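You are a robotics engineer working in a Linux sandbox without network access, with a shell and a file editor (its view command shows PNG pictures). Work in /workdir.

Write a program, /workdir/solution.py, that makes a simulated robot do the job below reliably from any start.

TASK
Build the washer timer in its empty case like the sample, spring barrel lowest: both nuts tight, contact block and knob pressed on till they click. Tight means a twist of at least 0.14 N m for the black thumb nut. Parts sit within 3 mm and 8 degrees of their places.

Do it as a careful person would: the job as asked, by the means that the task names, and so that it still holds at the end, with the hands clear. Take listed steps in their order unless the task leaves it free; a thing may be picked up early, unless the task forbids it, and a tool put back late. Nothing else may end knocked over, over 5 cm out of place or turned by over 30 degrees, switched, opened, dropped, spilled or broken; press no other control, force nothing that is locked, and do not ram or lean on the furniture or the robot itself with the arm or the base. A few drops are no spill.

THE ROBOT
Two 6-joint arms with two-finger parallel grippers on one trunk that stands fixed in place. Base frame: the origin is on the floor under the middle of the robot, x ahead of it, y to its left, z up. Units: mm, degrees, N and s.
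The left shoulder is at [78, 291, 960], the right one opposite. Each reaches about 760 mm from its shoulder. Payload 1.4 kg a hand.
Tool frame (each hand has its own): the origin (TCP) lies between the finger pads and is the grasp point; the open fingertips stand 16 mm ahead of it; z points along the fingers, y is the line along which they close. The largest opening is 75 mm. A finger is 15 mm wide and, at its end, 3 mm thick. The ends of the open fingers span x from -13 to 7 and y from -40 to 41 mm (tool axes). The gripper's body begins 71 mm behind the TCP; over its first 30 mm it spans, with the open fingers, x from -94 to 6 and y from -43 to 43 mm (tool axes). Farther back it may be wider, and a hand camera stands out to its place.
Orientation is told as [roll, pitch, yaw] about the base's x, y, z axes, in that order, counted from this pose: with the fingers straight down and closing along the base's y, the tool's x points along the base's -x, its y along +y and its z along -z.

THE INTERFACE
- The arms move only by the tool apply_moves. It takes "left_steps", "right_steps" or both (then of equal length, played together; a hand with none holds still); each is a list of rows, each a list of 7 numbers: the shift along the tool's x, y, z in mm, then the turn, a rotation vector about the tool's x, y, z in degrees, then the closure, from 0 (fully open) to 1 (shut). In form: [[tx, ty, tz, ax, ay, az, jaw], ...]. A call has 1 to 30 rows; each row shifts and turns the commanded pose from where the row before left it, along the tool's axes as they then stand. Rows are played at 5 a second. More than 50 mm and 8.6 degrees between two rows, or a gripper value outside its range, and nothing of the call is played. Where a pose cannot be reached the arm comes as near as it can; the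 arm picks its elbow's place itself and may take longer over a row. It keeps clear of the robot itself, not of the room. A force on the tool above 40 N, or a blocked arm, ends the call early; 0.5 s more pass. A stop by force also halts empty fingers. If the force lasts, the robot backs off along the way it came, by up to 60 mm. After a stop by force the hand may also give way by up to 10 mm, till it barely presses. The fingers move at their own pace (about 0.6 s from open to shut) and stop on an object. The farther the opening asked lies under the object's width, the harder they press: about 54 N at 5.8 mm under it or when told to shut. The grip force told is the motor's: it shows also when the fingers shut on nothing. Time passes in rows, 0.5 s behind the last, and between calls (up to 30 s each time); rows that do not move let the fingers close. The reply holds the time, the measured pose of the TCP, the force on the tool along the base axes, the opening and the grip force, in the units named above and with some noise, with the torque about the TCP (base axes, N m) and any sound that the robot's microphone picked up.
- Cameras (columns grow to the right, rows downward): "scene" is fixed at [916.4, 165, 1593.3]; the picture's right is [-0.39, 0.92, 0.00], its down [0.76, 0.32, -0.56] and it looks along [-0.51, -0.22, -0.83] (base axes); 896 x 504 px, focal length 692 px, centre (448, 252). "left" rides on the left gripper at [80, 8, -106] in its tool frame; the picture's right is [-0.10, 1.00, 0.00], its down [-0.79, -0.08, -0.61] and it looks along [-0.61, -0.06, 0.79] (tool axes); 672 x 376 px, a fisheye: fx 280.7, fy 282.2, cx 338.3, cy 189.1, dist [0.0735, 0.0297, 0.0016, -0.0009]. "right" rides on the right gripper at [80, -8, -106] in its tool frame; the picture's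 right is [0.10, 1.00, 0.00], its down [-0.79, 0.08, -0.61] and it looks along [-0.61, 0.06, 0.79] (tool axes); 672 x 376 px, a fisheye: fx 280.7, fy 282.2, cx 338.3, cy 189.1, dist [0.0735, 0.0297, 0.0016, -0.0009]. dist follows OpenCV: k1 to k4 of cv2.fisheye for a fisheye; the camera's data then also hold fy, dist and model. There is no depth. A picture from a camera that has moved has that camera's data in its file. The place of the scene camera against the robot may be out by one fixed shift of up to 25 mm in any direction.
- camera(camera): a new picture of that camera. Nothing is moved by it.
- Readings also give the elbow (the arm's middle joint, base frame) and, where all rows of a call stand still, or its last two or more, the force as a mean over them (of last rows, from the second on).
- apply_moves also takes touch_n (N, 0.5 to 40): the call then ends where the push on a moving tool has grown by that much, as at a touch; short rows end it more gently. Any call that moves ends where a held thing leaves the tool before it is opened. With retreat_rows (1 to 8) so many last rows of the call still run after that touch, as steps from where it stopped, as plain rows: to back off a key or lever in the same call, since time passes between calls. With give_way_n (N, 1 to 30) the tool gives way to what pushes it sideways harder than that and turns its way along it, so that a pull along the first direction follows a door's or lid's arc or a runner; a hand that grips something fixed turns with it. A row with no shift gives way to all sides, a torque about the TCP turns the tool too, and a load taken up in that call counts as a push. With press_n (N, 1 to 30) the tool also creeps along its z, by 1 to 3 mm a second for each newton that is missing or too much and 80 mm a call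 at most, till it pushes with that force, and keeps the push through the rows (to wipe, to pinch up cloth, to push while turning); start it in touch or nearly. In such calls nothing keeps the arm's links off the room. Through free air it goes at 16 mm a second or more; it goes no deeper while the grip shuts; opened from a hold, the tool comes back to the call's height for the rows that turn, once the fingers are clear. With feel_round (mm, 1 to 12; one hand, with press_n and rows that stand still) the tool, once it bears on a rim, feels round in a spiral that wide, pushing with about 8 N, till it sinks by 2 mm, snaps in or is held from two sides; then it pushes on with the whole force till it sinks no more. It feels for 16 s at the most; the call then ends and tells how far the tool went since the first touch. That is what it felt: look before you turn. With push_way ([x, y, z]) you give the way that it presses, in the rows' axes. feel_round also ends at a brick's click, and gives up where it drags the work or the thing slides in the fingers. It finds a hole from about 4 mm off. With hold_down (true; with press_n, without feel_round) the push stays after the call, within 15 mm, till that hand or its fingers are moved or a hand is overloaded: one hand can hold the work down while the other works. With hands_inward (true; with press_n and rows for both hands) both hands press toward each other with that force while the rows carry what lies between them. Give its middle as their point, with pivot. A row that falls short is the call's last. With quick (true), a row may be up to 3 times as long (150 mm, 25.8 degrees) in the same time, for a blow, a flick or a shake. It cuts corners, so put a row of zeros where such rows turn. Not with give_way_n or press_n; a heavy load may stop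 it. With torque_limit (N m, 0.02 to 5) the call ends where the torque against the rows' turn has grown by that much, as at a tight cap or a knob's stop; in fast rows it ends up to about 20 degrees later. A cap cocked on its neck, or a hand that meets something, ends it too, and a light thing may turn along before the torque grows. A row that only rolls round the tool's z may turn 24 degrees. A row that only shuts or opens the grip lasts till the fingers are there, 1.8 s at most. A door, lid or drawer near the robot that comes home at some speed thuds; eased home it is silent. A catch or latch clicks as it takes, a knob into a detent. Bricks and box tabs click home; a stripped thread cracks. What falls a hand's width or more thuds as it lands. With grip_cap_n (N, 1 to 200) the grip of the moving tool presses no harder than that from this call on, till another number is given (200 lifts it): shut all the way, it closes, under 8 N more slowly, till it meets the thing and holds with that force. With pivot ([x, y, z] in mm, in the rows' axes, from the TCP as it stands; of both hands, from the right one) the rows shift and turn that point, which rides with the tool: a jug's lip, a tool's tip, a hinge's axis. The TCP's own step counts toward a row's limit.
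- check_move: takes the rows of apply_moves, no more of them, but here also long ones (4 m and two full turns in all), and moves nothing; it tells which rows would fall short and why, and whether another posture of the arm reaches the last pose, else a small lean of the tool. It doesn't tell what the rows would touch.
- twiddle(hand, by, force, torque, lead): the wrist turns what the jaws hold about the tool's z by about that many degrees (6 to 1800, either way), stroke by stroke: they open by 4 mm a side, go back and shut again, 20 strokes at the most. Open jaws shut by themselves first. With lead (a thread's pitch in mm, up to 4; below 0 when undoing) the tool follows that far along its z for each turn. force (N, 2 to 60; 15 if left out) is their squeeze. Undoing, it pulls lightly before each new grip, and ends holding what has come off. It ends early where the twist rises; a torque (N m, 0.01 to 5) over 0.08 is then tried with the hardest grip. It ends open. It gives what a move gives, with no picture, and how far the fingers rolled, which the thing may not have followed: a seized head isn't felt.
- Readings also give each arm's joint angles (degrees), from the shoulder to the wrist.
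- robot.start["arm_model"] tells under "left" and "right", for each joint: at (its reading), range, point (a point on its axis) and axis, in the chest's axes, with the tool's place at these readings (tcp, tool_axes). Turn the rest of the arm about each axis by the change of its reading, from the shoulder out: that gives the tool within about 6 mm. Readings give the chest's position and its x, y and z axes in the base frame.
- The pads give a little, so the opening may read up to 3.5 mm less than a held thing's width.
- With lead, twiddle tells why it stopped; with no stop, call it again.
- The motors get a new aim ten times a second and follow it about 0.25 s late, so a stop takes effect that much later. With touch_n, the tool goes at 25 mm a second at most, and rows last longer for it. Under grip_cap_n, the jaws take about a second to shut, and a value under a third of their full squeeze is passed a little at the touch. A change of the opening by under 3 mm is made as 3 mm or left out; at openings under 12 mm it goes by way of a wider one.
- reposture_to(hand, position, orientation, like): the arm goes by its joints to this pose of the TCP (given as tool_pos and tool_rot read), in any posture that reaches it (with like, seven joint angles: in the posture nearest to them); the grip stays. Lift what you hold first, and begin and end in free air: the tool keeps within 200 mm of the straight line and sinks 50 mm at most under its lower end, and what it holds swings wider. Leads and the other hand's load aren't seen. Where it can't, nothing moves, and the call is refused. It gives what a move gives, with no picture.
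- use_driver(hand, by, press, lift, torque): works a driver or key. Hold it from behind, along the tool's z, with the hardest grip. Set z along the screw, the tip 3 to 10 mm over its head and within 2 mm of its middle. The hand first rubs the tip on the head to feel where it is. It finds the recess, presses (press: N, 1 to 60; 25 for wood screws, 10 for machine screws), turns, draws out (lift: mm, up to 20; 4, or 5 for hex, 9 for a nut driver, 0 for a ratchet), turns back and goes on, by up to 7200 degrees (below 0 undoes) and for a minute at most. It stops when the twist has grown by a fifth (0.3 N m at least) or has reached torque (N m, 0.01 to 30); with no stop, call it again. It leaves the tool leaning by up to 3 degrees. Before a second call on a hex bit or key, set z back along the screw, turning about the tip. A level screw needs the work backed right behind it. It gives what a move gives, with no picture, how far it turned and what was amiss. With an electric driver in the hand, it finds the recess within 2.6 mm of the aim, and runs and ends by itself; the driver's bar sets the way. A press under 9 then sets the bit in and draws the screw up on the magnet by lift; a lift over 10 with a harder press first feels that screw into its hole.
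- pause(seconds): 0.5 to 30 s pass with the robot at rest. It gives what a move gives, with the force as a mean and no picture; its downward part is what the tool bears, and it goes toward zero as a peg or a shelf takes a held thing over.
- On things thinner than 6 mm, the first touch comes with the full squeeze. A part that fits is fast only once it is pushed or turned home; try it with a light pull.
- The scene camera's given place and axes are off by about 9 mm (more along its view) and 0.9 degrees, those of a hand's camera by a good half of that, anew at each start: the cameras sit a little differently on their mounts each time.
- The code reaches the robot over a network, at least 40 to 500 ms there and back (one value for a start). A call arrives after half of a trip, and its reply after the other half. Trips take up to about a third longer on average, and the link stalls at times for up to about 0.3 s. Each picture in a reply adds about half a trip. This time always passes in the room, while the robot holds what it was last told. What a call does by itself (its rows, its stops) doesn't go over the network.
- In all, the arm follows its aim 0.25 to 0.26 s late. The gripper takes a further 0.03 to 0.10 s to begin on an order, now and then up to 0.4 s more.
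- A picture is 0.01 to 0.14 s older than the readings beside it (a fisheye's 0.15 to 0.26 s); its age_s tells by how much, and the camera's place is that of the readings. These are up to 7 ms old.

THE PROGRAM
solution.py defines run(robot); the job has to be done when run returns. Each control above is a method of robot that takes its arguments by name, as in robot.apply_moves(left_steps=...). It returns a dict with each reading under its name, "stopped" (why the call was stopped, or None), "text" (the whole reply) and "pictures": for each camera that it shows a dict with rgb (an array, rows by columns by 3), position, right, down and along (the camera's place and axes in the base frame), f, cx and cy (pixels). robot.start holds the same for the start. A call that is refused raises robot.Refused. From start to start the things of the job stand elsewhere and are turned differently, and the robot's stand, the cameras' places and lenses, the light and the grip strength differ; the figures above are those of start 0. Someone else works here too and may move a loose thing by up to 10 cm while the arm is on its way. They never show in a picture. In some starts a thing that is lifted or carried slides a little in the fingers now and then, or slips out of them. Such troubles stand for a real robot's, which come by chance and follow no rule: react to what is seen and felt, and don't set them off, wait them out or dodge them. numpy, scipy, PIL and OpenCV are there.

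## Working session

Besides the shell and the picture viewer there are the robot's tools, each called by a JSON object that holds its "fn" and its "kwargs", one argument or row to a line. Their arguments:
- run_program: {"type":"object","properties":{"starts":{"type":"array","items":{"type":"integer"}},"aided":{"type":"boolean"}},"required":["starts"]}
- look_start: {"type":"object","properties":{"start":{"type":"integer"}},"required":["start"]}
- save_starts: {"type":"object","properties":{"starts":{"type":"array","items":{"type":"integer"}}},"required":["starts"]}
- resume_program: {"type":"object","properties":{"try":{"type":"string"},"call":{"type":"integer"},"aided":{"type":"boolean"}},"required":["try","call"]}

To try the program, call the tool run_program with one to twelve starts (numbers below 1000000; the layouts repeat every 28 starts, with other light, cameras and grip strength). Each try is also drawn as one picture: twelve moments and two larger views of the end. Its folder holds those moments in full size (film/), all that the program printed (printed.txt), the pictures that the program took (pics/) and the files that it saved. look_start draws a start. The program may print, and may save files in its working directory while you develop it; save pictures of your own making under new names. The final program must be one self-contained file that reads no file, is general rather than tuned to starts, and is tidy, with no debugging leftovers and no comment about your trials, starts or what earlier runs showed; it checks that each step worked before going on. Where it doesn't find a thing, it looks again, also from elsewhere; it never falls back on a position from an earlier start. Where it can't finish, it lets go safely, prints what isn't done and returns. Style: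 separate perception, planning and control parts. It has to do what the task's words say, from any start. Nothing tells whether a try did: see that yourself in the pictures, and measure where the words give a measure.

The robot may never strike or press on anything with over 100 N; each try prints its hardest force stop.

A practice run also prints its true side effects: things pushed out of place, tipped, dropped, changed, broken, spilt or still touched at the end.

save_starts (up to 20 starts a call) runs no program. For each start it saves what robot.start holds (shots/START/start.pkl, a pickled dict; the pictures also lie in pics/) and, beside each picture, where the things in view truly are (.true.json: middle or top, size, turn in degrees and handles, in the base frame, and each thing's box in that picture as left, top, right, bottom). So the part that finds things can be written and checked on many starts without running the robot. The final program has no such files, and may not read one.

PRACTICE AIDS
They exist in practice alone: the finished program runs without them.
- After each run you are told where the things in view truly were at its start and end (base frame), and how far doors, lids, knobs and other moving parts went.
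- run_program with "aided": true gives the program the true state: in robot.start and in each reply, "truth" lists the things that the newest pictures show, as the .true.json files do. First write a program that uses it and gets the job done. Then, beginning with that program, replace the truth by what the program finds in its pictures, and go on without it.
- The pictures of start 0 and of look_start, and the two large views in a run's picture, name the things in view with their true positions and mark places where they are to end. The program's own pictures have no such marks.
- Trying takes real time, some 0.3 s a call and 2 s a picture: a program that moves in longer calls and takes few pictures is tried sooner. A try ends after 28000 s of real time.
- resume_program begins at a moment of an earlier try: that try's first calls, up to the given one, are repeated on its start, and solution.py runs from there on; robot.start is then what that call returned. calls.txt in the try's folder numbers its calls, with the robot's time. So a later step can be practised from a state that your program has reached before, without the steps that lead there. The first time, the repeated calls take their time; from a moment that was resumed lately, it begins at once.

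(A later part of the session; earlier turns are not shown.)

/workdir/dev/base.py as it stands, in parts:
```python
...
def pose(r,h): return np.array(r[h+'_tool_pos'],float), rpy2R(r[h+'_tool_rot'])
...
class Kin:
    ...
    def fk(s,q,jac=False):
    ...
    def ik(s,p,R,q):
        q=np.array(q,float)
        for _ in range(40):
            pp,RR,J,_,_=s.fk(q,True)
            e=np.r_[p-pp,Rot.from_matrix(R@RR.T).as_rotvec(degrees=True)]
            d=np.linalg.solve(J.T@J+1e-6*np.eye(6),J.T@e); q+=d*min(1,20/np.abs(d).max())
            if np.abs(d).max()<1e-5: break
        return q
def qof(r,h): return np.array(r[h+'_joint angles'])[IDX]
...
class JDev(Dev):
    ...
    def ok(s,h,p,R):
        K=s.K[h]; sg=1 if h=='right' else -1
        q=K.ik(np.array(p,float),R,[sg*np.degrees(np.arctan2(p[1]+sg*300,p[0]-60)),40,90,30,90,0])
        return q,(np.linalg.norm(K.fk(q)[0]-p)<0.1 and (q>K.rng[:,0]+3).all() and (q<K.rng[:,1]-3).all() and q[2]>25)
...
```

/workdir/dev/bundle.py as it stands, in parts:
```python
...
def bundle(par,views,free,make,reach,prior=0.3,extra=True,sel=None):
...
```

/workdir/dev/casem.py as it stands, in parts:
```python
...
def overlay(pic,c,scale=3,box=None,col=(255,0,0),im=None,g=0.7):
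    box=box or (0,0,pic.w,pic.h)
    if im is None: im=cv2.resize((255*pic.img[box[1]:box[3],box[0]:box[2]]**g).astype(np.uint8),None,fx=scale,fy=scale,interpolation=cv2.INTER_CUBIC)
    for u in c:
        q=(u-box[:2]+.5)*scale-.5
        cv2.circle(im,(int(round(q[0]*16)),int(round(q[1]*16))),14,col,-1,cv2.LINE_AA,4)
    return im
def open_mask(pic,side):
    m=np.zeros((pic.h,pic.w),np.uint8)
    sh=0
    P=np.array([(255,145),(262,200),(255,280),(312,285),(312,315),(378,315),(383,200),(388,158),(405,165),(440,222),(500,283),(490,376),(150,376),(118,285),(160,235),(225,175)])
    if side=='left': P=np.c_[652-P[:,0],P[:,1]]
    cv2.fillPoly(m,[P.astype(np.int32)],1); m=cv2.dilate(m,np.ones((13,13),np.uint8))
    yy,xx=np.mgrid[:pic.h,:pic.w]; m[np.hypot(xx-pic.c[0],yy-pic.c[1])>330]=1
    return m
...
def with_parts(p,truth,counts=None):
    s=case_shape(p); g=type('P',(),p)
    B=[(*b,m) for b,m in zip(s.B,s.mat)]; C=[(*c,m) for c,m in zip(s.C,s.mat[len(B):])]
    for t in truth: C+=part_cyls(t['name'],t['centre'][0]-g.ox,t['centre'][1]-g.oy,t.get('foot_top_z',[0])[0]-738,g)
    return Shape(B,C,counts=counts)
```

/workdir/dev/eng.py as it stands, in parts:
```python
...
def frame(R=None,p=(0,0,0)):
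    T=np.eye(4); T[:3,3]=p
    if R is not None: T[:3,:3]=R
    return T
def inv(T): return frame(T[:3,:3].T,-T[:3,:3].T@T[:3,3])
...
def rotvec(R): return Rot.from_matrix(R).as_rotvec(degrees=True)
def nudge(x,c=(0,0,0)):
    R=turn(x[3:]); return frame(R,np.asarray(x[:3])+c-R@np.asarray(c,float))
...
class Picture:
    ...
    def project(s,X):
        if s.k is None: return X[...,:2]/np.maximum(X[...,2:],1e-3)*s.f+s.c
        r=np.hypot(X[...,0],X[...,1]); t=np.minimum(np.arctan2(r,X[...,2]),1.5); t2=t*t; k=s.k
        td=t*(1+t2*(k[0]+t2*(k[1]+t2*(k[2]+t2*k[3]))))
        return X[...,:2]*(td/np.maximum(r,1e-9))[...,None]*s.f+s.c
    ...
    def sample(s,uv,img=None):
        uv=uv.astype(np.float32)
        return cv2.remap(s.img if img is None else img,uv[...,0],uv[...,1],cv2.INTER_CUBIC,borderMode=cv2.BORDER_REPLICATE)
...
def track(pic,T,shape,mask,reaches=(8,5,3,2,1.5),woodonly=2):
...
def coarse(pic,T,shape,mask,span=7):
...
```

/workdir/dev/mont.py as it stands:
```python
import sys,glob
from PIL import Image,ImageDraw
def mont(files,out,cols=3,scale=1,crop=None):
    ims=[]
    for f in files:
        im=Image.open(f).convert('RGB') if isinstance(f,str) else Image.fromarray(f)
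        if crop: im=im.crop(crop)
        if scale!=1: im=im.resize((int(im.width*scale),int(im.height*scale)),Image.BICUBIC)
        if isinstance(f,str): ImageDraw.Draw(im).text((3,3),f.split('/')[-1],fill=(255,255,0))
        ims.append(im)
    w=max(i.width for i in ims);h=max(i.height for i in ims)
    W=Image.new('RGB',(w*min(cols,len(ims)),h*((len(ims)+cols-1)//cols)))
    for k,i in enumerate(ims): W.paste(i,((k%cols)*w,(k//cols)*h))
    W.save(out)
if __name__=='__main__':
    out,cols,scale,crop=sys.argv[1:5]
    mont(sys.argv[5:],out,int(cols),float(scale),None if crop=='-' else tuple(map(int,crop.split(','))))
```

View /workdir/v/a.png

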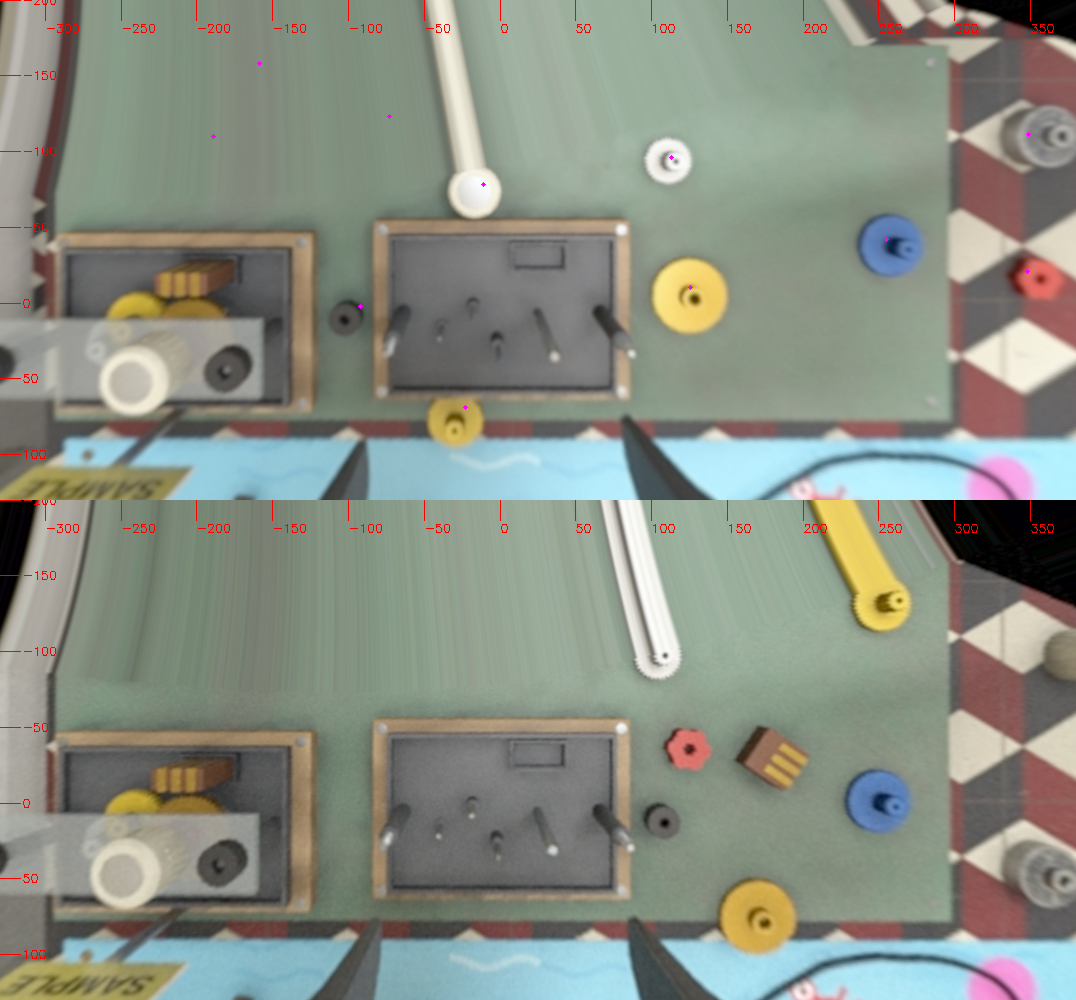

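```bash
cd /workdir; cat > dev/b2.py <<'E'
from bundle import *
par,V=pickle.load(open('dev/fit2.pkl','rb'))
_,out=pickle.load(open('dev/fit1.pkl','rb'))
T8=pickle.load(open('runs/005_start8/log.pkl','rb'))['start']['truth']
par.update(mx0=-168,mx1=77,my0=-295,my1=296,sdx=8,sdy=-202)
par={k:v*0.981 for k,v in par.items()}; par.update(pp); par.update(ox=391,oy=-293)
V=[v for v in V if v['good']>0.5 and 'start8' in v['run'] and not(v['run']=='004_start8' and v['i']>10)]
for v in V: v['T'][:3,3]*=0.981
mk=lambda p,c=None:with_parts(p,T8,c)
free=['mx0','mx1','my0','my1','sdx','sdy','ox','oy']
for reach in (6,6,4,4,3): par,ex,med,sd=bundle(par,V,free,mk,reach,extra=False); print(reach,med,[round(par[k],1) for k in free])
free=[k for k in par if k not in('tox','toy')]
for reach in (3,3,2.5,2,2,2): par,ex,med,sd=bundle(par,V,free,mk,reach,extra=False); print(reach,med)
sh=mk(par)
for v in out:
    if v['run']=='004_start8' and v['i'] in (5,6,7,8,9,10,11) or v['run']=='005_start8' and v['i'] in(14,15):
        v['pic']=Picture(v['p']); v['mask']=open_mask(v['pic'],'right')
        T0=inv(nudge([-10,-12,0,0,-2,4],v['pic'].told[:3,3])@v['pic'].told)@frame(None,(390,-300,738))
        best=(0,None)
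        for s in range(8):
            x=np.random.default_rng(s).normal(size=6)*[4,4,4,1.5,1.5,1.5]
            T,f=track(v['pic'],coarse(v['pic'],nudge(x)@T0,sh,v['mask']),sh,v['mask'])
            if f['good']>best[0]: best=(f['good'],T)
        v['good'],v['T']=best; print(v['i'],best[0])
        if best[0]>.45: V.append(v)
for reach in (2,2,1.5,1.5,1.5): par,ex,med,sd=bundle(par,V,free,mk,reach,extra=False); print(reach,med)
print({k:float(round(par[k],2)) for k,s in zip(free,sd)})
sh=mk(par); ims=[]
for v in V:
    v['T'],f=track(v['pic'],v['T'],sh,v['mask'],(2,1.5),0); v['good']=f['good']
    E=frame(None,(par['ox'],par['oy'],738))@inv(v['T']); pic=v['pic']
    Tt=frame(Rot.from_euler('xyz',v['r']['right_tool_rot'],degrees=True).as_matrix()@np.diag([-1,1,-1]),v['r']['right_tool_pos'])
    Et=E@inv(pic.told)@Tt
    print(v['run'],v['i'],round(f['good'],2),'dtcp',Et[:3,3]-Tt[:3,3],'drot',rotvec(E[:3,:3]@pic.told[:3,:3].T),v['r']['right_joint angles'])
    if v['run']=='004_start8' and v['i'] in(2,9): ims.append(overlay(v['pic'],f['c']['uv'],2,(0,0,672,240)))
mont(ims,'v/a.png',1)
pickle.dump((par,V),open('dev/fit3.pkl','wb'))
E
time python3 dev/b2.py
```

```text
6 0.3866240425119808 [np.float64(-166.6), np.float64(75.9), np.float64(-291.4), np.float64(290.7), np.float64(7.9), np.float64(-198.3), np.float64(391.5), np.float64(-291.6)]
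6 0.3473208218127375 [np.float64(-167.0), np.float64(75.8), np.float64(-292.5), np.float64(290.2), np.float64(7.9), np.float64(-198.3), np.float64(391.7), np.float64(-290.9)]
4 0.33060647602547394 [np.float64(-167.2), np.float64(75.8), np.float64(-293.6), np.float64(289.8), np.float64(8.0), np.float64(-198.4), np.float64(391.8), np.float64(-290.6)]
4 0.32030990090402867 [np.float64(-167.2), np.float64(75.7), np.float64(-294.0), np.float64(289.7), np.float64(8.0), np.float64(-198.5), np.float64(391.9), np.float64(-290.4)]
3 0.3120371629037172 [np.float64(-167.2), np.float64(75.7), np.float64(-294.3), np.float64(289.6), np.float64(8.0), np.float64(-198.6), np.float64(391.9), np.float64(-290.4)]
3 0.3041205137168535
3 0.24221620747869976
2.5 0.23541945964162736
2 0.2291226813951966
2 0.2221927056794465
2 0.2218633343013129
14 0.6000291655536724
15 0.7233607249037707
5 0.7140004613721389
6 0.7236187683601487
7 0.6758764605962442
8 0.506380392317967
9 0.6489605574981203
10 0.5044791070462241
11 0.5319346378348334
2 0.23531660851137354
2 0.2342372637037347
1.5 0.22825577748290515
1.5 0.22392211276744675
1.5 0.22275101979218653
{'wx': 55.67, 'wy': 79.41, 'wz': 12.09, 'tx': 47.83, 'ty': 68.94, 'rimz': 7.1, 'rimt': 2.68, 'fz': 2.96, 'sx': 50.05, 'sy': 74.1, 'sr': 3.22, 'sz': 0.16, 'lx': -0.01, 'ly': 60.03, 'rx': -0.07, 'ry': -59.93, 'pr': 4.75, 'pz': 37.3, 'str': 1.66, 'stz': 13.6, 'mx': -0.01, 'my': 21.96, 'mr': 2.91, 'mz': 52.8, 'ax': 8.09, 'ay': -36.54, 'az': 1.32, 'bx': -5.45, 'by': -17.49, 'bz': 6.48, 'cx': 15.31, 'cy': -2.99, 'cz': 11.45, 'br': 3.8, 'pinr': 1.21, 'pinh': 16.27, 'kx': -35.13, 'ky': 21.98, 'kwx': 8.96, 'kwy': 17.02, 'kt': 2.65, 'kz': 5.24, 'mx0': -166.86, 'mx1': 75.57, 'my0': -295.24, 'my1': 289.54, 'sdx': 8.07, 'sdy': -198.26, 'wr': 14.31, 'wh': 3.47, 'wpr':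 6.06, 'yr': 17.34, 'yh': 3.88, 'ypr': 5.8, 'br_': 19.47, 'bh': 3.64, 'bpr': 5.96, 'gr': 23.39, 'gh': 3.79, 'gpr': 7.17, 'cr': 12.58, 'nr': 9.8, 'kr': 16.04, 'kh': 16.73, 'sr_': 18.12, 'sh': 12.21, 'spr': 7.08, 'ox': 392.1, 'oy': -290.26}
005_start8 0 0.78 dtcp [-6.1   6.57  4.07] drot [-1.28 -3.06  4.66] [-0.2, 22.9, 0.0, 107.4, 48.5, 89.2, -0.4]
005_start8 1 0.8 dtcp [-5.9   6.89  3.7 ] drot [-1.03 -3.13  4.69] [4.3, 27.5, 0.0, 103.7, 48.7, 89.3, 3.9]
005_start8 2 0.78 dtcp [-6.13  7.5   3.92] drot [-1.39 -2.96  4.89] [-4.4, 27.7, 0.0, 103.4, 48.8, 89.4, -4.1]
005_start8 3 0.81 dtcp [-3.92  6.26  1.23] drot [-0.08 -3.42  4.83] [-0.4, 45.8, 0.0, 78.3, 69.9, 89.5, -0.8]
005_start8 4 0.69 dtcp [-7.25  2.92  4.52] drot [-1.02 -2.99  4.57] [4.1, 28.5, 0.0, 104.5, 48.8, 89.3, -34.8]
005_start8 5 0.72 dtcp [-5.78 -1.36  6.1 ] drot [-0.9  -3.1   4.65] [6.7, 23.8, 0.0, 111.2, 46.6, 89.3, -72.2]
005_start8 6 0.7 dtcp [-3.46 -1.88  6.66] drot [-0.6  -3.41  4.59] [12.4, 21.0, 0.0, 115.2, 45.1, 89.2, -91.7]
005_start8 7 0.73 dtcp [-7.56 -0.33  4.72] drot [-2.19 -4.34  4.59] [1.7, 17.3, 0.0, 119.3, 34.5, 74.0, -57.9]
005_start8 8 0.77 dtcp [-9.05  5.39  5.53] drot [-2.62 -3.5   4.48] [-0.6, 17.2, 0.0, 119.5, 25.8, 82.3, -20.3]
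005_start8 9 0.69 dtcp [-9.03  6.35  6.61] drot [-3.58 -2.77  3.34] [-0.3, 15.6, 0.0, 126.1, 5.1, 88.9, -1.0]
005_start8 10 0.76 dtcp [-4.37  9.06  5.7 ] drot [-2.39 -2.16  4.  ] [0.6, 16.2, 0.0, 120.0, 25.6, 99.3, 29.0]
005_start8 11 0.64 dtcp [1.36 9.97 5.52] drot [-1.31 -1.53  4.3 ] [1.9, 16.3, 0.0, 119.2, 37.6, 108.0, 70.6]
005_start8 12 0.71 dtcp [4.14 6.36 6.18] drot [-1.4  -2.95  5.04] [-7.3, 18.4, 0.0, 117.6, 43.3, 90.9, 91.6]
005_start8 13 0.68 dtcp [-0.41  7.47  4.27] drot [-1.64 -2.86  4.5 ] [-5.9, 25.1, 0.0, 107.6, 46.7, 90.7, 45.2]
004_start8 0 0.71 dtcp [-6.32  6.38  3.29] drot [-1.11 -2.96  4.75] [-0.1, 23.2, 0.0, 95.1, 62.7, 89.3, -0.5]
004_start8 1 0.71 dtcp [-6.01  6.62  3.85] drot [-1.2  -3.02  4.7 ] [0.0, 31.0, 0.0, 98.1, 50.2, 89.4, -0.3]
004_start8 2 0.79 dtcp [-5.81  6.5   4.01] drot [-1.2  -2.99  4.67] [0.0, 34.2, 0.0, 100.7, 44.5, 89.4, -0.3]
004_start8 3 0.8 dtcp [-1.42  7.14  0.04] drot [ 0.07 -4.07  4.88] [0.0, 64.6, 0.0, 45.0, 86.0, 89.5, -0.2]
004_start8 4 0.67 dtcp [-8.32  5.89  6.14] drot [-3.35 -2.82  3.49] [-0.4, 10.4, 0.0, 155.9, -16.1, 89.1, -0.5]
005_start8 14 0.6 dtcp [-9.92  5.13  6.79] drot [-4.09 -2.53  2.67] [-5.6, 17.5, 0.0, 126.4, -2.1, 87.4, -3.4]
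005_start8 15 0.7 dtcp [-9.6   6.81  6.91] drot [-3.64 -2.79  3.06] [4.8, 17.3, 0.0, 126.6, -2.3, 92.3, 3.2]
004_start8 5 0.7 dtcp [-8.21  2.75  3.78] drot [-2.83 -1.69  4.77] [-36.4, 24.3, 0.0, 125.6, 26.3, 86.9, -35.8]
004_start8 6 0.72 dtcp [-9.3   1.39  4.29] drot [-2.93 -1.86  4.52] [-32.0, 26.0, 0.0, 109.4, 38.3, 86.8, -32.1]
004_start8 7 0.69 dtcp [-11.58   3.25   4.26] drot [-4.97 -1.19  3.32] [-42.4, 18.8, 0.0, 140.9, -6.6, 67.3, -36.2]
004_start8 8 0.52 dtcp [-12.86   2.79   3.75] drot [-5.91 -1.15  2.14] [-49.9, 23.5, 0.0, 152.5, -34.5, 54.5, -36.6]
004_start8 9 0.67 dtcp [-5.71  6.06  6.98] drot [-4.05 -0.9   3.43] [-30.9, 12.5, 0.0, 154.3, -20.9, 91.2, 9.3]
004_start8 10 0.51 dtcp [1.95 7.54 6.9 ] drot [-1.88 -0.6   3.88] [-12.6, 19.6, 0.0, 130.6, 13.1, 115.8, 69.7]
004_start8 11 0.55 dtcp [-12.19  -3.7    0.94] drot [-4.87 -2.16  4.  ] [-50.8, 29.9, 0.0, 117.4, 28.2, 56.3, -90.3]
real	0m34.536s
user	0m43.072s
sys	0m0.728s
```

View /workdir/v/a.png

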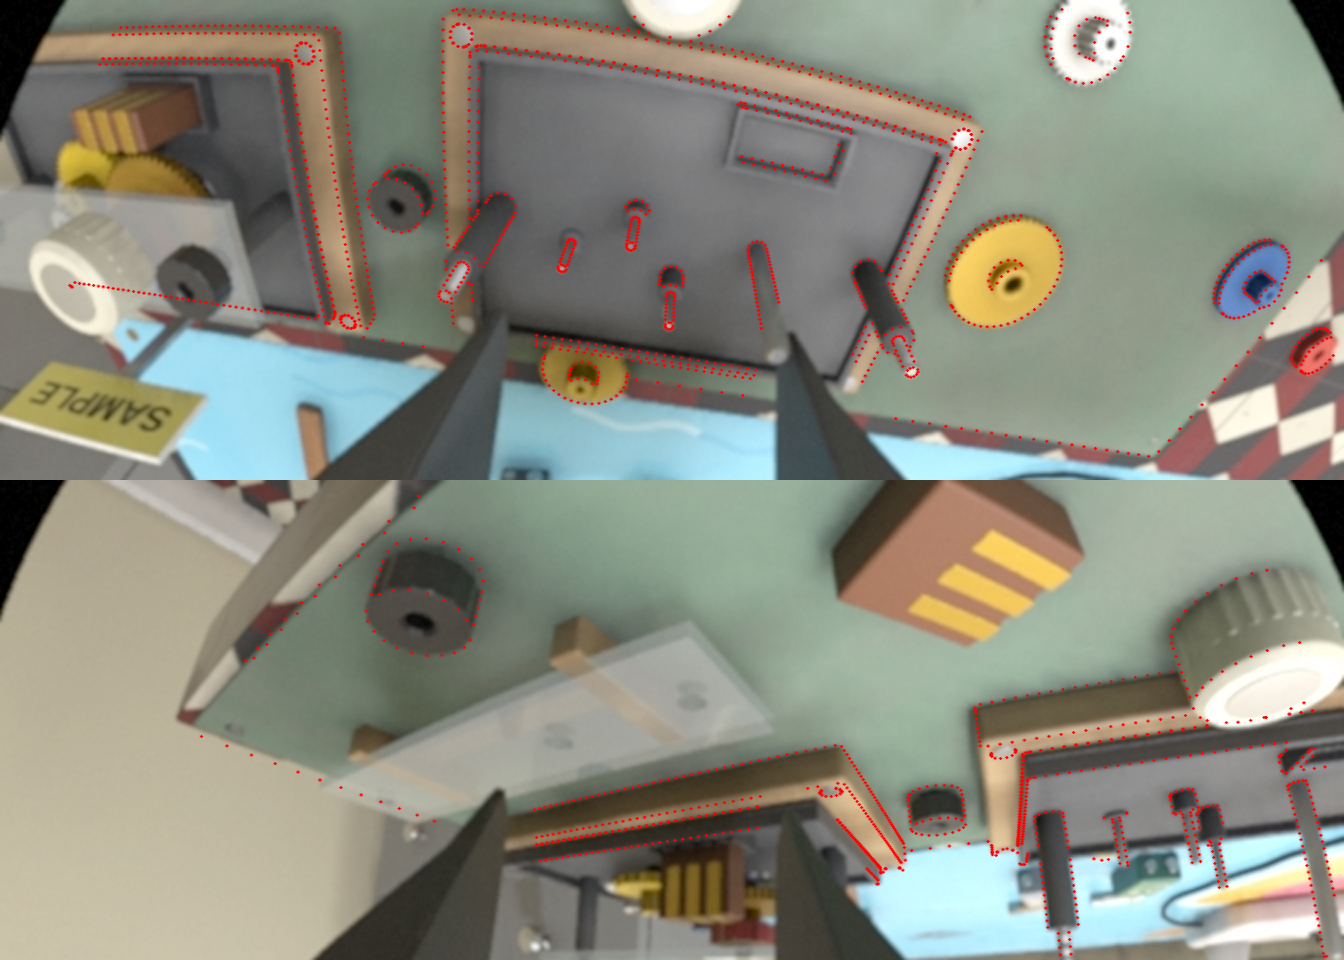

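```bash
cd /workdir; cat > dev/b3.py <<'E'
from bundle import *
import base
from scipy.optimize import least_squares
par,V=pickle.load(open('dev/fit3.pkl','rb'))
L=pickle.load(open('runs/005_start8/log.pkl','rb')); T8=L['start']['truth']
mk=lambda p,c=None:with_parts(p,T8,c)
free=[k for k in par if k not in('tox','toy')]
import copy
for G in (1.0,1.5,2.2):
    eng.GAMMA=G; p=par
    for reach in (1.5,1.5,1.5): p,ex,med,sd=bundle(p,V,free,mk,reach,extra=False)
    _,ex,_,_=bundle(p,copy.deepcopy(V),free,mk,reach,extra=True)
    print(G,med,ex,{k:float(round(p[k],2)) for k in ('wx','wy','wz','tx','ty','pr','mr','pinr','nr','kr','wr','br_','gr','ly','ry','ax','ay','bx','by','cx','cy','pz','mz','pinh','sdy')})
eng.GAMMA=1.0
par,V=pickle.load(open('dev/fit3.pkl','rb'))
K=base.Kin(L['start']['arm_model']['right'])
C=frame(None,(par['ox'],par['oy'],738))
def qbest(r,told,M):
    return base.qof(r,'right')
p0=L['start']['pictures']['right']; M=inv(frame(*base.pose(L['start'],'right')[::-1]))@Picture(p0).told
print(M)
for v in V:
    Tt=v['pic'].told@inv(M); q=base.qof(v['r'],'right'); v['q']=K.ik(Tt[:3,3],Tt[:3,:3],q); v['E']=C@inv(v['T'])
def model(x,q,sag):
    p,R,J,A,P=K.fk(q,True)
    com=p-R[:,2]*120-R[:,0]*44
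    lever=np.cross(A,com-P)[:,2]/300
    q2=q+x[:6]
    if sag: q2=q2+np.r_[0,x[12:16],0]*lever
    p,R=K.fk(q2)
    return frame(R,p)@M@nudge(x[6:12])
for sag in (0,1):
    def res(x):
        o=[]
        for v in V:
            D=inv(model(x,v['q'],sag)@inv(M))@v['E']@inv(M); o.append(np.r_[D[:3,3]/.5,rotvec(D[:3,:3])/.15])
        return np.r_[np.concatenate(o),x[6:9]/4,x[9:12]/.4,x[:6]/3,x[12:]/2]
    o=least_squares(res,np.zeros(16),loss='soft_l1'); r=o.fun[:6*len(V)].reshape(-1,6)*[.5,.5,.5,.15,.15,.15]
    print(o.x,'rms',r.std(0))
print(r)
E
time python3 dev/b3.py
```

```text
1.0 0.21818523423965577 [-0.22 -0.5  -0.34 -0.21] {'wx': 55.67, 'wy': 79.39, 'wz': 12.09, 'tx': 47.84, 'ty': 68.95, 'pr': 4.75, 'mr': 2.91, 'pinr': 1.21, 'nr': 9.8, 'kr': 16.03, 'wr': 14.3, 'br_': 19.47, 'gr': 23.39, 'ly': 60.04, 'ry': -59.94, 'ax': 8.09, 'ay': -36.54, 'bx': -5.45, 'by': -17.49, 'cx': 15.31, 'cy': -2.99, 'pz': 37.3, 'mz': 52.78, 'pinh': 16.27, 'sdy': -198.25}
1.5 0.20283871936190356 [-0.07 -0.49 -0.25 -0.16] {'wx': 55.61, 'wy': 79.28, 'wz': 12.09, 'tx': 47.84, 'ty': 68.93, 'pr': 4.86, 'mr': 2.95, 'pinr': 1.2, 'nr': 9.84, 'kr': 15.91, 'wr': 14.14, 'br_': 19.33, 'gr': 23.17, 'ly': 59.96, 'ry': -59.97, 'ax': 8.09, 'ay': -36.54, 'bx': -5.46, 'by': -17.51, 'cx': 15.29, 'cy': -3.03, 'pz': 37.52, 'mz': 52.74, 'pinh': 16.14, 'sdy': -198.11}
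2.2 0.2039230336329122 [ 0.02 -0.61 -0.2  -0.01] {'wx': 55.5, 'wy': 79.14, 'wz': 12.1, 'tx': 47.85, 'ty': 68.91, 'pr': 5.0, 'mr': 3.0, 'pinr': 1.11, 'nr': 9.86, 'kr': 15.76, 'wr': 13.93, 'br_': 19.17, 'gr': 22.91, 'ly': 59.9, 'ry': -59.95, 'ax': 8.07, 'ay': -36.51, 'bx': -5.47, 'by': -17.53, 'cx': 15.31, 'cy': -3.05, 'pz': 37.7, 'mz': 52.69, 'pinh': 15.96, 'sdy': -197.96}
[[   0.1    -0.79   -0.61   79.02]
 [   1.      0.08    0.06   -7.83]
 [   0.     -0.61    0.79 -106.43]
 [   0.      0.      0.      1.  ]]
[ 0.69 -2.63  3.37 -3.79  1.04 -3.93  8.87 -0.58 -6.15  0.16  0.03 -0.14  0.    0.    0.    0.  ] rms [2.3  1.86 1.89 0.19 0.29 0.17]
[ 0.74 -5.07  4.18 -3.4   1.   -3.89  8.5  -1.79 -4.64 -0.04 -0.02 -0.18 -2.04  1.27 -2.01 -6.53] rms [2.16 1.88 0.91 0.2  0.39 0.16]
[[ 0.05  0.95 -0.38 -0.03 -0.    0.04]
 [-0.1   1.13  0.19  0.04 -0.09  0.03]
 [ 0.41  1.65  0.01 -0.05 -0.12 -0.17]
 [-0.09  0.16  1.82 -0.13 -0.72  0.04]
 [-1.05  1.14  0.25  0.08  0.2   0.19]
 [-1.93  0.24  0.03 -0.13  0.32  0.11]
 [-3.19 -1.23  0.27 -0.08  0.35  0.16]
 [-2.27  0.64  0.29  0.11  0.3  -0.37]
 [-0.74  2.08 -0.64  0.03  0.02 -0.41]
 [-0.27 -0.19 -0.81  0.34  0.03 -0.16]
 [ 0.02  0.03 -0.52  0.24 -0.    0.05]
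 [ 0.43  0.07 -0.8   0.28  0.06 -0.03]
 [ 0.18 -0.13 -0.29 -0.16  0.18 -0.33]
 [-0.88 -0.71  0.03 -0.04 -0.2   0.21]
 [ 1.05  0.72 -0.32 -0.05  0.08 -0.  ]
 [ 0.43  0.6   0.1  -0.05 -0.19  0.02]
 [ 0.05  0.46  0.49 -0.03 -0.21  0.04]
 [ 0.63  0.21  2.3  -0.04 -1.69 -0.  ]
 [-0.67  0.82  0.97  0.27  0.37 -0.08]
 [ 0.37 -2.16 -1.21  0.6  -0.07  0.08]
 [-0.45  0.12 -0.64  0.42 -0.06 -0.24]
 [ 2.44 -2.75  2.03 -0.34  0.1  -0.11]
 [ 4.32 -4.16  0.33 -0.11 -0.07  0.06]
 [ 3.95 -3.56 -0.52 -0.21  0.11  0.13]
 [ 5.49 -5.71 -0.92  0.04 -0.29  0.13]
 [-0.83 -4.05  1.34 -0.18  0.08  0.06]
 [-1.28 -1.18  1.15  0.1   0.07 -0.  ]
 [ 6.29 -0.7  -1.02 -0.01 -0.41 -0.08]]
real	0m22.316s
user	0m33.433s
sys	0m0.214s
```

```bash
cd /workdir; cat > dev/b4.py <<'E'
from bundle import *
import base
from scipy.optimize import least_squares
L=pickle.load(open('runs/005_start8/log.pkl','rb')); T8=L['start']['truth']
mk=lambda p,c=None:with_parts(p,T8,c)
eng.GAMMA=2.2
for off in ((-.5,-.5),(0,0),(-1,-.5),(.5,.5),(0,-.5)):
    par,V=pickle.load(open('dev/fit3.pkl','rb')); free=[k for k in par if k not in('tox','toy')]
    eng.OFF=np.array(off)
    for v in V: v['pic']=Picture(v['p'])
    p=par
    for reach in (2,1.5,1.5,1.5): p,ex,med,sd=bundle(p,V,free,mk,reach,extra=False)
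    print(off,med)
    if off==(-.5,-.5): pickle.dump((p,V),open('dev/fit4.pkl','wb'))
E
python3 dev/b4.py
cat > dev/b5.py <<'E'
from bundle import *
import base
from scipy.optimize import least_squares
L=pickle.load(open('runs/005_start8/log.pkl','rb'))
par,V=pickle.load(open('dev/fit4.pkl','rb'))
K=base.Kin(L['start']['arm_model']['right'])
C=frame(None,(par['ox'],par['oy'],738))
p0=L['start']['pictures']['right']; M=inv(frame(*base.pose(L['start'],'right')[::-1]))@Picture(p0).told
for v in V:
    Tt=v['pic'].told@inv(M); q=base.qof(v['r'],'right'); v['q']=K.ik(Tt[:3,3],Tt[:3,:3],q); v['E']=C@inv(v['T'])
qm=np.mean([v['q'] for v in V],0)
def model(x,q):
    p,R,J,A,P=K.fk(q,True)
    com=p-R[:,2]*120-R[:,0]*44
    lever=np.cross(A,com-P)[:,2]/300
    q2=q+x[:6]+np.r_[0,x[12:16],0]*lever+x[22:28]*np.radians(q-qm)
    p,R=K.fk(q2)
    return nudge(x[16:22],(60,-300,920))@frame(R,p)@M@nudge(x[6:12])
for sag,bs,sc in ((0,1,0),(1,1,0),(0,0,1),(1,0,1),(1,1,1)):
    on=np.r_[np.ones(12),[sag]*4,[bs]*6,[sc]*6]
    def res(x):
        o=[]
        for v in V:
            D=inv(model(x*on,v['q'])@inv(M))@v['E']@inv(M); o.append(np.r_[D[:3,3]/.5,rotvec(D[:3,:3])/.15])
        return np.r_[np.concatenate(o),x[6:9]/4,x[9:12]/.4,x[:6]/3,x[12:16]/2,x[16:19]/10,x[19:22]/1,x[22:]/2]
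    o=least_squares(res,np.zeros(28),loss='soft_l1'); r=o.fun[:6*len(V)].reshape(-1,6)*[.5,.5,.5,.15,.15,.15]
    x=o.x;print((sag,bs,sc),'off',x[:6],'cam',x[6:12],'\n   sag',x[12:16],'base',x[16:22],'scale',x[22:],'rms',r.std(0))
E
python3 dev/b5.py
```

```text
(-0.5, -0.5) 0.19584382806029565
(0, 0) 0.20679754681712284
(-1, -0.5) 0.19583167995374537
(0.5, 0.5) 0.23403024087475957
(0, -0.5) 0.20708425210886316
(0, 1, 0) off [ 0.17 -0.14  0.8  -3.08  1.08 -4.43] cam [ 8.39  0.38 -6.    0.16  0.1  -0.08] 
   sag [-0. -0. -0.  0.] base [-9.86  4.07 -0.84  0.01 -0.73  0.02] scale [0. 0. 0. 0. 0. 0.] rms [0.73 0.55 0.61 0.1  0.29 0.15]
(1, 1, 0) off [ 0.11 -1.03  0.82 -2.82  1.04 -4.5 ] cam [ 8.43 -0.81 -4.64  0.06  0.1  -0.08] 
   sag [-0.72  0.2  -1.93 -3.12] base [-9.99  4.49 -0.62 -0.03 -0.81  0.01] scale [0. 0. 0. 0. 0. 0.] rms [0.65 0.53 0.27 0.11 0.24 0.14]
(0, 0, 1) off [ 0.64 -2.89  3.26 -3.21  0.98 -3.94] cam [ 8.24 -1.93 -4.5  -0.07 -0.01 -0.16] 
   sag [-0.  0.  0.  0.] base [-0. -0. -0. -0.  0. -0.] scale [ 1.15  1.31 -0.38 -0.72 -0.44  0.06] rms [0.93 0.77 0.48 0.26 0.45 0.35]
(1, 0, 1) off [ 0.64 -2.68  3.48 -3.44  1.   -3.94] cam [ 8.3  -1.98 -4.31 -0.09  0.   -0.16] 
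   sag [ 0.2   0.29 -3.52 -0.28] base [ 0. -0. -0. -0.  0. -0.] scale [ 1.14  1.59 -0.24  0.15 -0.53  0.06] rms [0.9  0.76 0.39 0.28 0.46 0.34]
(1, 1, 1) off [ 0.06 -0.05 -0.17 -2.81  1.03 -4.55] cam [ 8.52 -1.55 -3.84  0.05  0.1  -0.08] 
   sag [-0.16 -0.85 -0.73 -0.06] base [-11.02   4.94   1.14  -0.07  -0.88   0.01] scale [-0.18  0.64  0.38 -0.07 -0.67 -0.  ] rms [0.62 0.52 0.18 0.1  0.21 0.14]
```

{"fn": "run_program", "kwargs": {
  "starts": [8,17],
  "aided": true
}}

```text
start 8: the program ran to its end; ended at 32 s after 20 calls; force stops 0; side effects: none; picture: runs/006_start8/film.png
truly, at the start (base frame, mm): spring barrel middle [285.0, 53.0, 743.0], turned -148.0 degrees; white gear middle [300.0, -183.0, 745.0], turned 106.0 degrees; yellow gear middle [465.0, -319.0, 745.0], turned -88.0 degrees; blue gear middle [354.0, -41.0, 745.0], turned 92.0 degrees; brass gear middle [386.0, -170.0, 743.0], turned 123.0 degrees; switch cam middle [375.0, 52.0, 739.0], turned 178.0 degrees; timer top plate middle [286.0, -485.0, 750.0], turned -90.0 degrees; contact block middle [273.0, -369.0, 744.0], turned 131.0 degrees; black thumb nut middle [238.0, -455.0, 744.0], turned -111.0 degrees; black thumb nut middle [398.0, -388.0, 744.0], turned -170.0 degrees; timer knob middle [318.0, -307.0, 747.0], turned -158.0 degrees; block battery middle [559.0, -340.0, 744.0], turned 100.0 degrees; block battery middle [559.0, -280.0, 744.0], turned 80.0 degrees; fan cord middle [623.0, -87.0, 742.0]; dusting brush middle [589.0, -468.0, 741.0], turned -10.0 degrees
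truly, at the end (base frame, mm): spring barrel middle [285.0, 53.0, 743.0], turned -148.0 degrees; white gear middle [300.0, -183.0, 745.0], turned 106.0 degrees; yellow gear middle [465.0, -319.0, 745.0], turned -88.0 degrees; blue gear middle [354.0, -41.0, 745.0], turned 92.0 degrees; brass gear middle [386.0, -170.0, 743.0], turned 123.0 degrees; switch cam middle [375.0, 52.0, 739.0], turned 178.0 degrees; timer top plate middle [286.0, -485.0, 750.0], turned -90.0 degrees; contact block middle [273.0, -369.0, 744.0], turned 131.0 degrees; black thumb nut middle [238.0, -455.0, 744.0], turned -111.0 degrees; black thumb nut middle [398.0, -388.0, 744.0], turned -170.0 degrees; timer knob middle [318.0, -307.0, 747.0], turned -158.0 degrees; fan cord middle [623.0, -87.0, 742.0]; block battery middle [559.0, -280.0, 744.0], turned 80.0 degrees; block battery middle [559.0, -340.0, 744.0], turned 100.0 degrees; cartridge fuse middle [648.0, -280.0, 741.0], turned -90.0 degrees; soldering gun plug middle [518.0, 326.0, 773.0], turned -99.0 degrees
truly, parts that move: power strip switch turns from -12 (shut) to 12 (open) degrees: 12 at the start, 12 to 12 on the way, 12 at the end
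0 75.0 0.1 7.6
0.25 56.1 0.0 9.6
0.5 38.1 0.0 11.5
0.7 23.1 0.1 13.4
0.85 11.0 0.0 15.1
1 0.0 43.6 17.0

start 17: the program crashed; ended at 7 s after 3 calls; force stops 0; side effects: none; picture: runs/006_start17/film.png
truly, at the start (base frame, mm): spring barrel middle [388.0, -156.0, 746.0], turned 52.0 degrees; white gear middle [453.0, 14.0, 745.0], turned 160.0 degrees; yellow gear middle [488.0, 306.0, 742.0], turned 91.0 degrees; blue gear middle [403.0, 106.0, 745.0], turned -22.0 degrees; brass gear middle [514.0, 66.0, 743.0], turned 90.0 degrees; switch cam middle [366.0, 193.0, 742.0], turned 38.0 degrees; timer top plate middle [386.0, -285.0, 750.0], turned -90.0 degrees; contact block middle [558.0, 171.0, 744.0], turned -121.0 degrees; black thumb nut middle [399.0, -75.0, 744.0], turned 106.0 degrees; black thumb nut middle [386.0, -2.0, 744.0], turned 87.0 degrees; timer knob middle [447.0, 251.0, 744.0], turned 129.0 degrees; soldering gun plug middle [618.0, 525.0, 773.0], turned -99.0 degrees; block battery middle [658.0, -140.0, 744.0], turned 100.0 degrees; block battery middle [659.0, -80.0, 744.0], turned 80.0 degrees; power strip switch middle [650.0, 520.0, 765.0], turned to 12.0 degrees (shut -12.0, open 12.0)
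truly, at the end (base frame, mm): spring barrel middle [388.0, -156.0, 746.0], turned 52.0 degrees; white gear middle [453.0, 14.0, 745.0], turned 160.0 degrees; yellow gear middle [488.0, 306.0, 742.0], turned 91.0 degrees; blue gear middle [403.0, 106.0, 745.0], turned -22.0 degrees; brass gear middle [514.0, 66.0, 743.0], turned 90.0 degrees; switch cam middle [366.0, 193.0, 742.0], turned 38.0 degrees; timer top plate middle [386.0, -285.0, 750.0], turned -90.0 degrees; contact block middle [558.0, 171.0, 744.0], turned -121.0 degrees; black thumb nut middle [399.0, -75.0, 744.0], turned 106.0 degrees; black thumb nut middle [386.0, -2.0, 744.0], turned 87.0 degrees; timer knob middle [447.0, 251.0, 744.0], turned 129.0 degrees; block battery middle [659.0, -80.0, 744.0], turned 80.0 degrees; block battery middle [658.0, -140.0, 744.0], turned 100.0 degrees; cartridge fuse middle [748.0, -80.0, 741.0], turned -90.0 degrees; cartridge fuse middle [748.0, -141.0, 741.0], turned -70.0 degrees; dusting brush middle [689.0, -268.0, 741.0], turned -10.0 degrees
truly, parts that move: power strip switch turns from -12 (shut) to 12 (open) degrees: 12 at the start, 12 to 12 on the way, 12 at the end
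[25.5  35.44 88.89 30.78 92.33  4.98]
Traceback (most recent call last):
  File "solution.py", line 23, in run
    print(x,'lag',D.qc[h]-qof(r,h),'p',np.array(r[h+'_tool_pos'])-p0,r[h+'_mean force'],r['time_s'])
                                                                     ~^^^^^^^^^^^^^^^^^
KeyError: 'right_mean force'
```

```bash
cd /workdir; cat /tmp/cpu.txt | head -5; cat runs/006_start17/printed.txt | head -18; python3 - <<'E'
import sys,glob; sys.path.insert(0,'dev')
from mont import mont
from PIL import Image
import numpy as np
def c(n,box,s,g=0.5): 
    im=Image.open(n).convert('RGB').crop(box); im=im.resize((int(im.width*s),int(im.height*s)),Image.LANCZOS)
    return (255*(np.array(im)/255.)**g).astype(np.uint8)
f=sorted(glob.glob('runs/006_start8/pics/*right.png'))[1:]; g=sorted(glob.glob('runs/006_start8/pics/*left.png'))[1:]
mont([c(f[i],(110,130,510,376),1.6) for i in (0,2,4,5)]+[c(x,(110,60,510,306),1.6) for x in g],'v/a.png',3)
E
```

```text
cpu  21474 0 1436 417061 123 0 57 388 0 0
cpu  21475 0 1437 418060 123 0 57 388 0 0
cpu  21477 0 1439 419058 123 0 57 388 0 0
cpu  21478 0 1439 420056 124 0 57 388 0 0
cpu  21480 0 1441 421054 124 0 57 388 0 0
[25.5  35.44 88.89 30.78 92.33  4.98]
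Traceback (most recent call last):
  File "solution.py", line 23, in run
    print(x,'lag',D.qc[h]-qof(r,h),'p',np.array(r[h+'_tool_pos'])-p0,r[h+'_mean force'],r['time_s'])
                                                                     ~^^^^^^^^^^^^^^^^^
KeyError: 'right_mean force'
```

View /workdir/v/a.png

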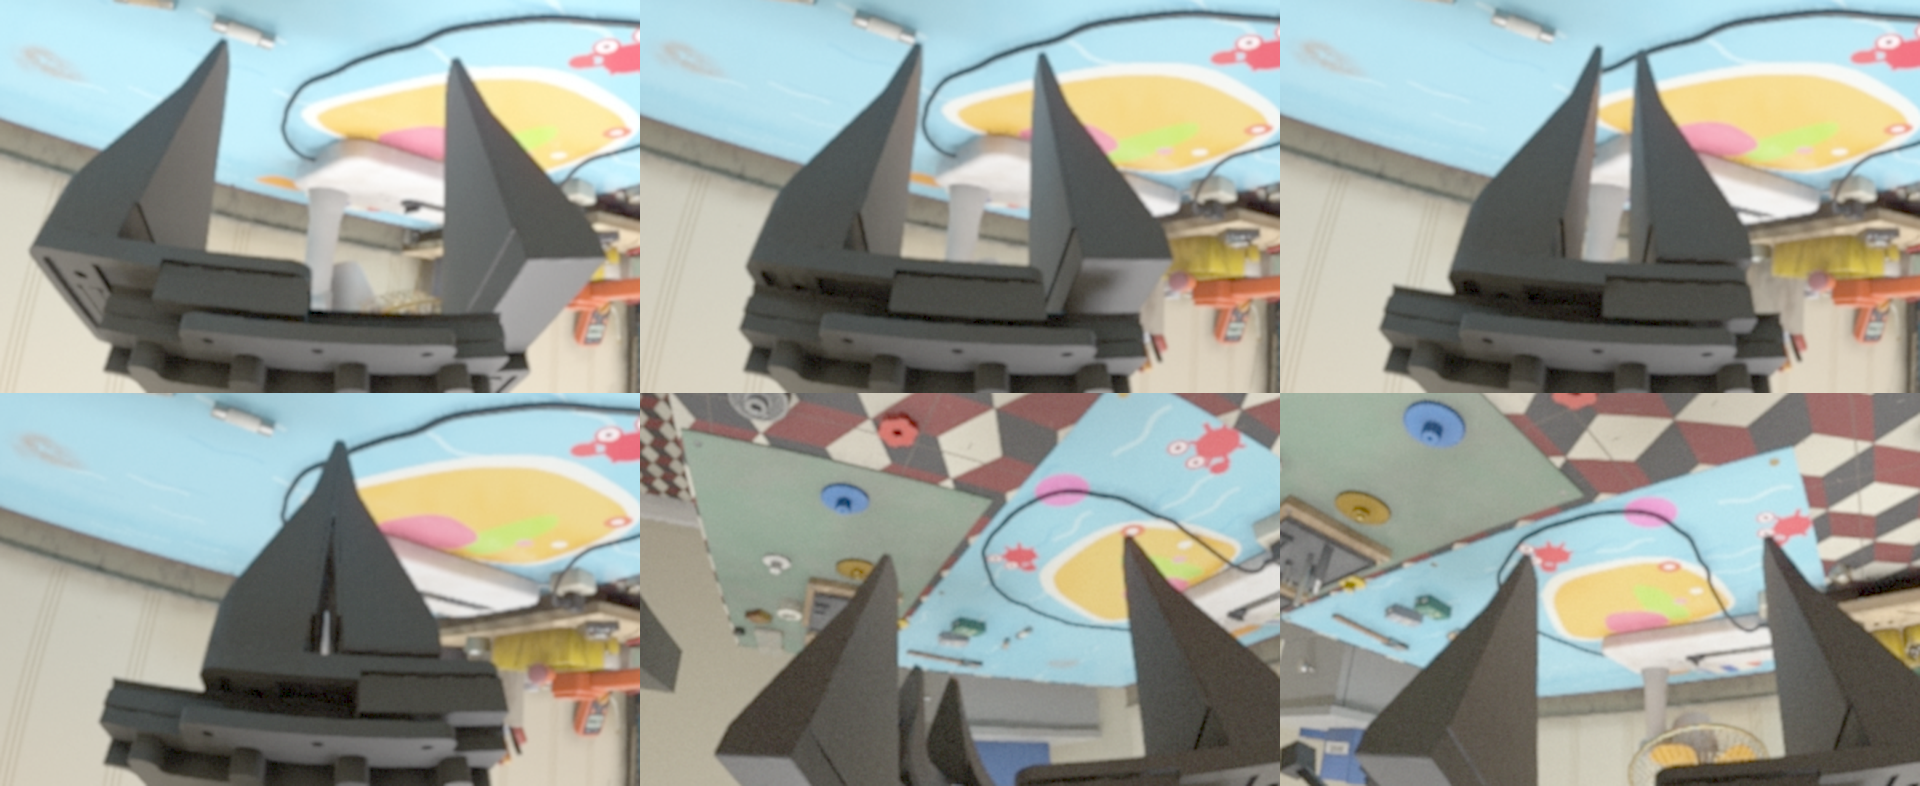

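```bash
cd /workdir; cat > dev/fing.py <<'E'
from bundle import *
import base
L=pickle.load(open('runs/006_start8/log.pkl','rb'))
p0=L['start']['pictures']['right']; M=inv(frame(*base.pose(L['start'],'right')[::-1]))@Picture(p0).told
E=[e for e in L['log'] if e['kind']=='pic' and e['c']=='right']
al=np.arange(-1.0,1.0,0.001)
for phi in list(np.arange(28.6,33,.4))+list(np.arange(33,64,2.)):
    rows=[]
    for e in E[:5]:
        pic=Picture(e['p']); w=e['r']['right_width']
        d=np.c_[-np.sin(np.radians(phi))+0*al,al,np.cos(np.radians(phi))+0*al]
        uv=pic.project(d@M[:3,:3]); lin=(pic.img**2.2).max(2); I=pic.sample(uv[None],lin)[0]
        dark=I<0.13; ch=np.flatnonzero(np.diff(dark.astype(int)))
        segs=[(a,b) for a,b in zip(ch[:-1],ch[1:]) if dark[a+1]]
        pr=[]
        for sg in (-1,1):
            ex=(sg*(w/2+2)+8)/max(70,150-(phi-29)*2.5)
            if segs:
                a,b=min(segs,key=lambda s:np.abs(al[s[0]:s[1]+1]-ex).min())
                def sub(i,s):
                    lo=I[max(a,min(b,i+s*8))] if b-a>16 else I[a:b+1].min(); hi=I[i-s*14]; k=np.arange(i-14,i+15); fr=np.clip((I[k]-lo)/(hi-lo),0,1)
                    return al[i]+s*(fr.sum()-14.5)*.001
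                pr+=[sub(a,1),sub(b,-1)]
            else: pr+=[np.nan]*2
        rows.append([w,*pr])
    rows=np.array(rows); o=[]
    for (i,j) in ((2,3),(1,4)):
        sep=rows[:,j]-rows[:,i]; ok=np.isfinite(sep)
        if ok.sum()<3: continue
        from scipy.stats import theilslopes
        k,b=theilslopes(sep[ok],rows[ok,0],method='joint')[:2]; rho=1/k
        o+=[rho,b*rho/2,np.nanmedian((rows[:,i]+rows[:,j])/2)*rho,M[0,3]-rho*np.sin(np.radians(phi)),M[2,3]+rho*np.cos(np.radians(phi))]
    print(round(phi,1),np.array(o[:5]),np.array(o[5:]))
E
python3 dev/fing.py; python3 - <<'E'
import sys; sys.path.insert(0,'/workdir/dev')
from bundle import *
import base
for h in ('left','right'):
    A=[]
    for s in range(28):
        st=pickle.load(open(f'/workdir/shots/{s}/start.pkl','rb')); p=st['pictures'][h]
        M=inv(frame(*base.pose(st,h)[::-1]))@Picture(p).told; A.append(np.r_[M[:3,3],rotvec(M[:3,:3]),p['f'],p['fy'],p['cx'],p['cy'],p['dist']])
    print(np.mean(A,0),np.std(A,0),sep='\n')
E
```

```text
28.6 [-7696.61   130.05 -1603.94  3763.32 -6863.93] [ 8912.6    157.57  1857.35 -4187.37  7718.68]
29.0 [1141.63  214.21  -23.61 -474.46  892.06] [ 4794.15  1208.7   -153.2  -2245.23  4086.63]
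29.4 [ 573.8    88.82   -9.42 -202.66  393.46] [ 401.71   73.95  -14.11 -118.18  243.54]
29.8 [ 543.44   73.65   -6.75 -191.06  365.14] [358.6   52.99  -6.05 -99.2  204.75]
30.2 [ 516.36   58.63   -6.01 -180.72  339.84] [ 631.67  100.22   -4.83 -238.72  439.5 ]
30.6 [ 529.3    52.02   -7.31 -190.41  349.15] [ 960.13  148.91   -7.76 -409.73  719.99]
31.0 [ 595.85   52.37  -11.37 -227.86  404.3 ] [ 725.43   97.97   -7.56 -294.61  515.38]
31.4 [192.48 -12.8   18.18 -21.26  57.86] [191.73  -4.89  18.11 -20.87  57.21]
31.8 [-18654.31    347.89  -1563.18   9909.02 -15960.6 ] [18654.31   347.89  1563.18 -9750.98 15747.73]
32.2 [202.01  -1.61  -4.08 -28.63  64.51] [215.08   5.47  -0.88 -35.59  75.56]
32.6 [149.    -0.09  -0.54  -1.26  19.09] [144.87   3.2   -0.66   0.97  15.61]
33.0 [149.14  -0.17  -0.53  -2.21  18.64] [143.56   3.58  -0.62   0.83  13.97]
35.0 [142.9   -2.2   -0.55  -2.95  10.63] [136.78   5.31  -0.59   0.57   5.61]
37.0 [121.85  -7.12  -0.32   5.69  -9.12] [110.42  -0.    -0.53  12.57 -18.25]
39.0 [128.28  -4.97  -0.49  -1.71  -6.74] [102.07   0.11  -0.55  14.78 -27.11]
41.0 [134.64  -3.53  -0.48  -9.31  -4.82] [ 97.99   2.5   -0.5   14.73 -32.48]
43.0 [135.34  -3.22  -0.51 -13.29  -7.45] [ 93.6    4.31  -0.48  15.18 -37.98]
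45.0 [139.75  -2.19  -0.58 -19.8   -7.62] [110.78  16.17  -0.56   0.69 -28.1 ]
47.0 [147.94  -0.08  -0.55 -29.18  -5.54] [105.73  17.85  -0.6    1.69 -34.33]
49.0 [149.11   0.44  -0.57 -33.51  -8.61] [ 45.02   2.3   -8.73  45.04 -76.9 ]
51.0 [157.44  -2.77  -0.25 -43.33  -7.36] [ 76.83  23.56   2.36  19.31 -58.08]
53.0 [167.9   -8.4   12.15 -55.07  -5.39] [ 74.57  11.68   0.81  19.47 -61.56]
55.0 [112.8  -15.42  -1.35 -13.39 -41.73] [ 77.46  15.17   0.4   15.56 -62.  ]
57.0 [148.6    1.12  -0.56 -45.61 -25.5 ] [ 94.32  25.14   0.37  -0.09 -55.06]
59.0 [ 46.58 -14.97  -0.16  39.09 -82.44] [ 91.35  26.34   1.72   0.72 -59.39]
61.0 [ 39.44 -19.99  -0.38  44.52 -87.31] [ 73.94  17.33  -0.71  14.35 -70.59]
63.0 [ 62.56 -29.52  -0.52  23.28 -78.03] [153.79  46.07  -5.88 -58.01 -36.61]
[  79.81    8.04 -105.84  -28.45  -31.37   91.78  280.7   282.2   338.3   189.1     0.07    0.03    0.     -0.  ]
[0.45 0.42 0.2  0.06 0.07 0.07 0.   0.   0.   0.   0.   0.   0.   0.  ]
[  79.14   -7.44 -106.56  -30.58  -27.72   81.1   280.7   282.2   338.3   189.1     0.07    0.03    0.     -0.  ]
[0.56 0.51 0.17 0.04 0.06 0.08 0.   0.   0.   0.   0.   0.   0.   0.  ]
```

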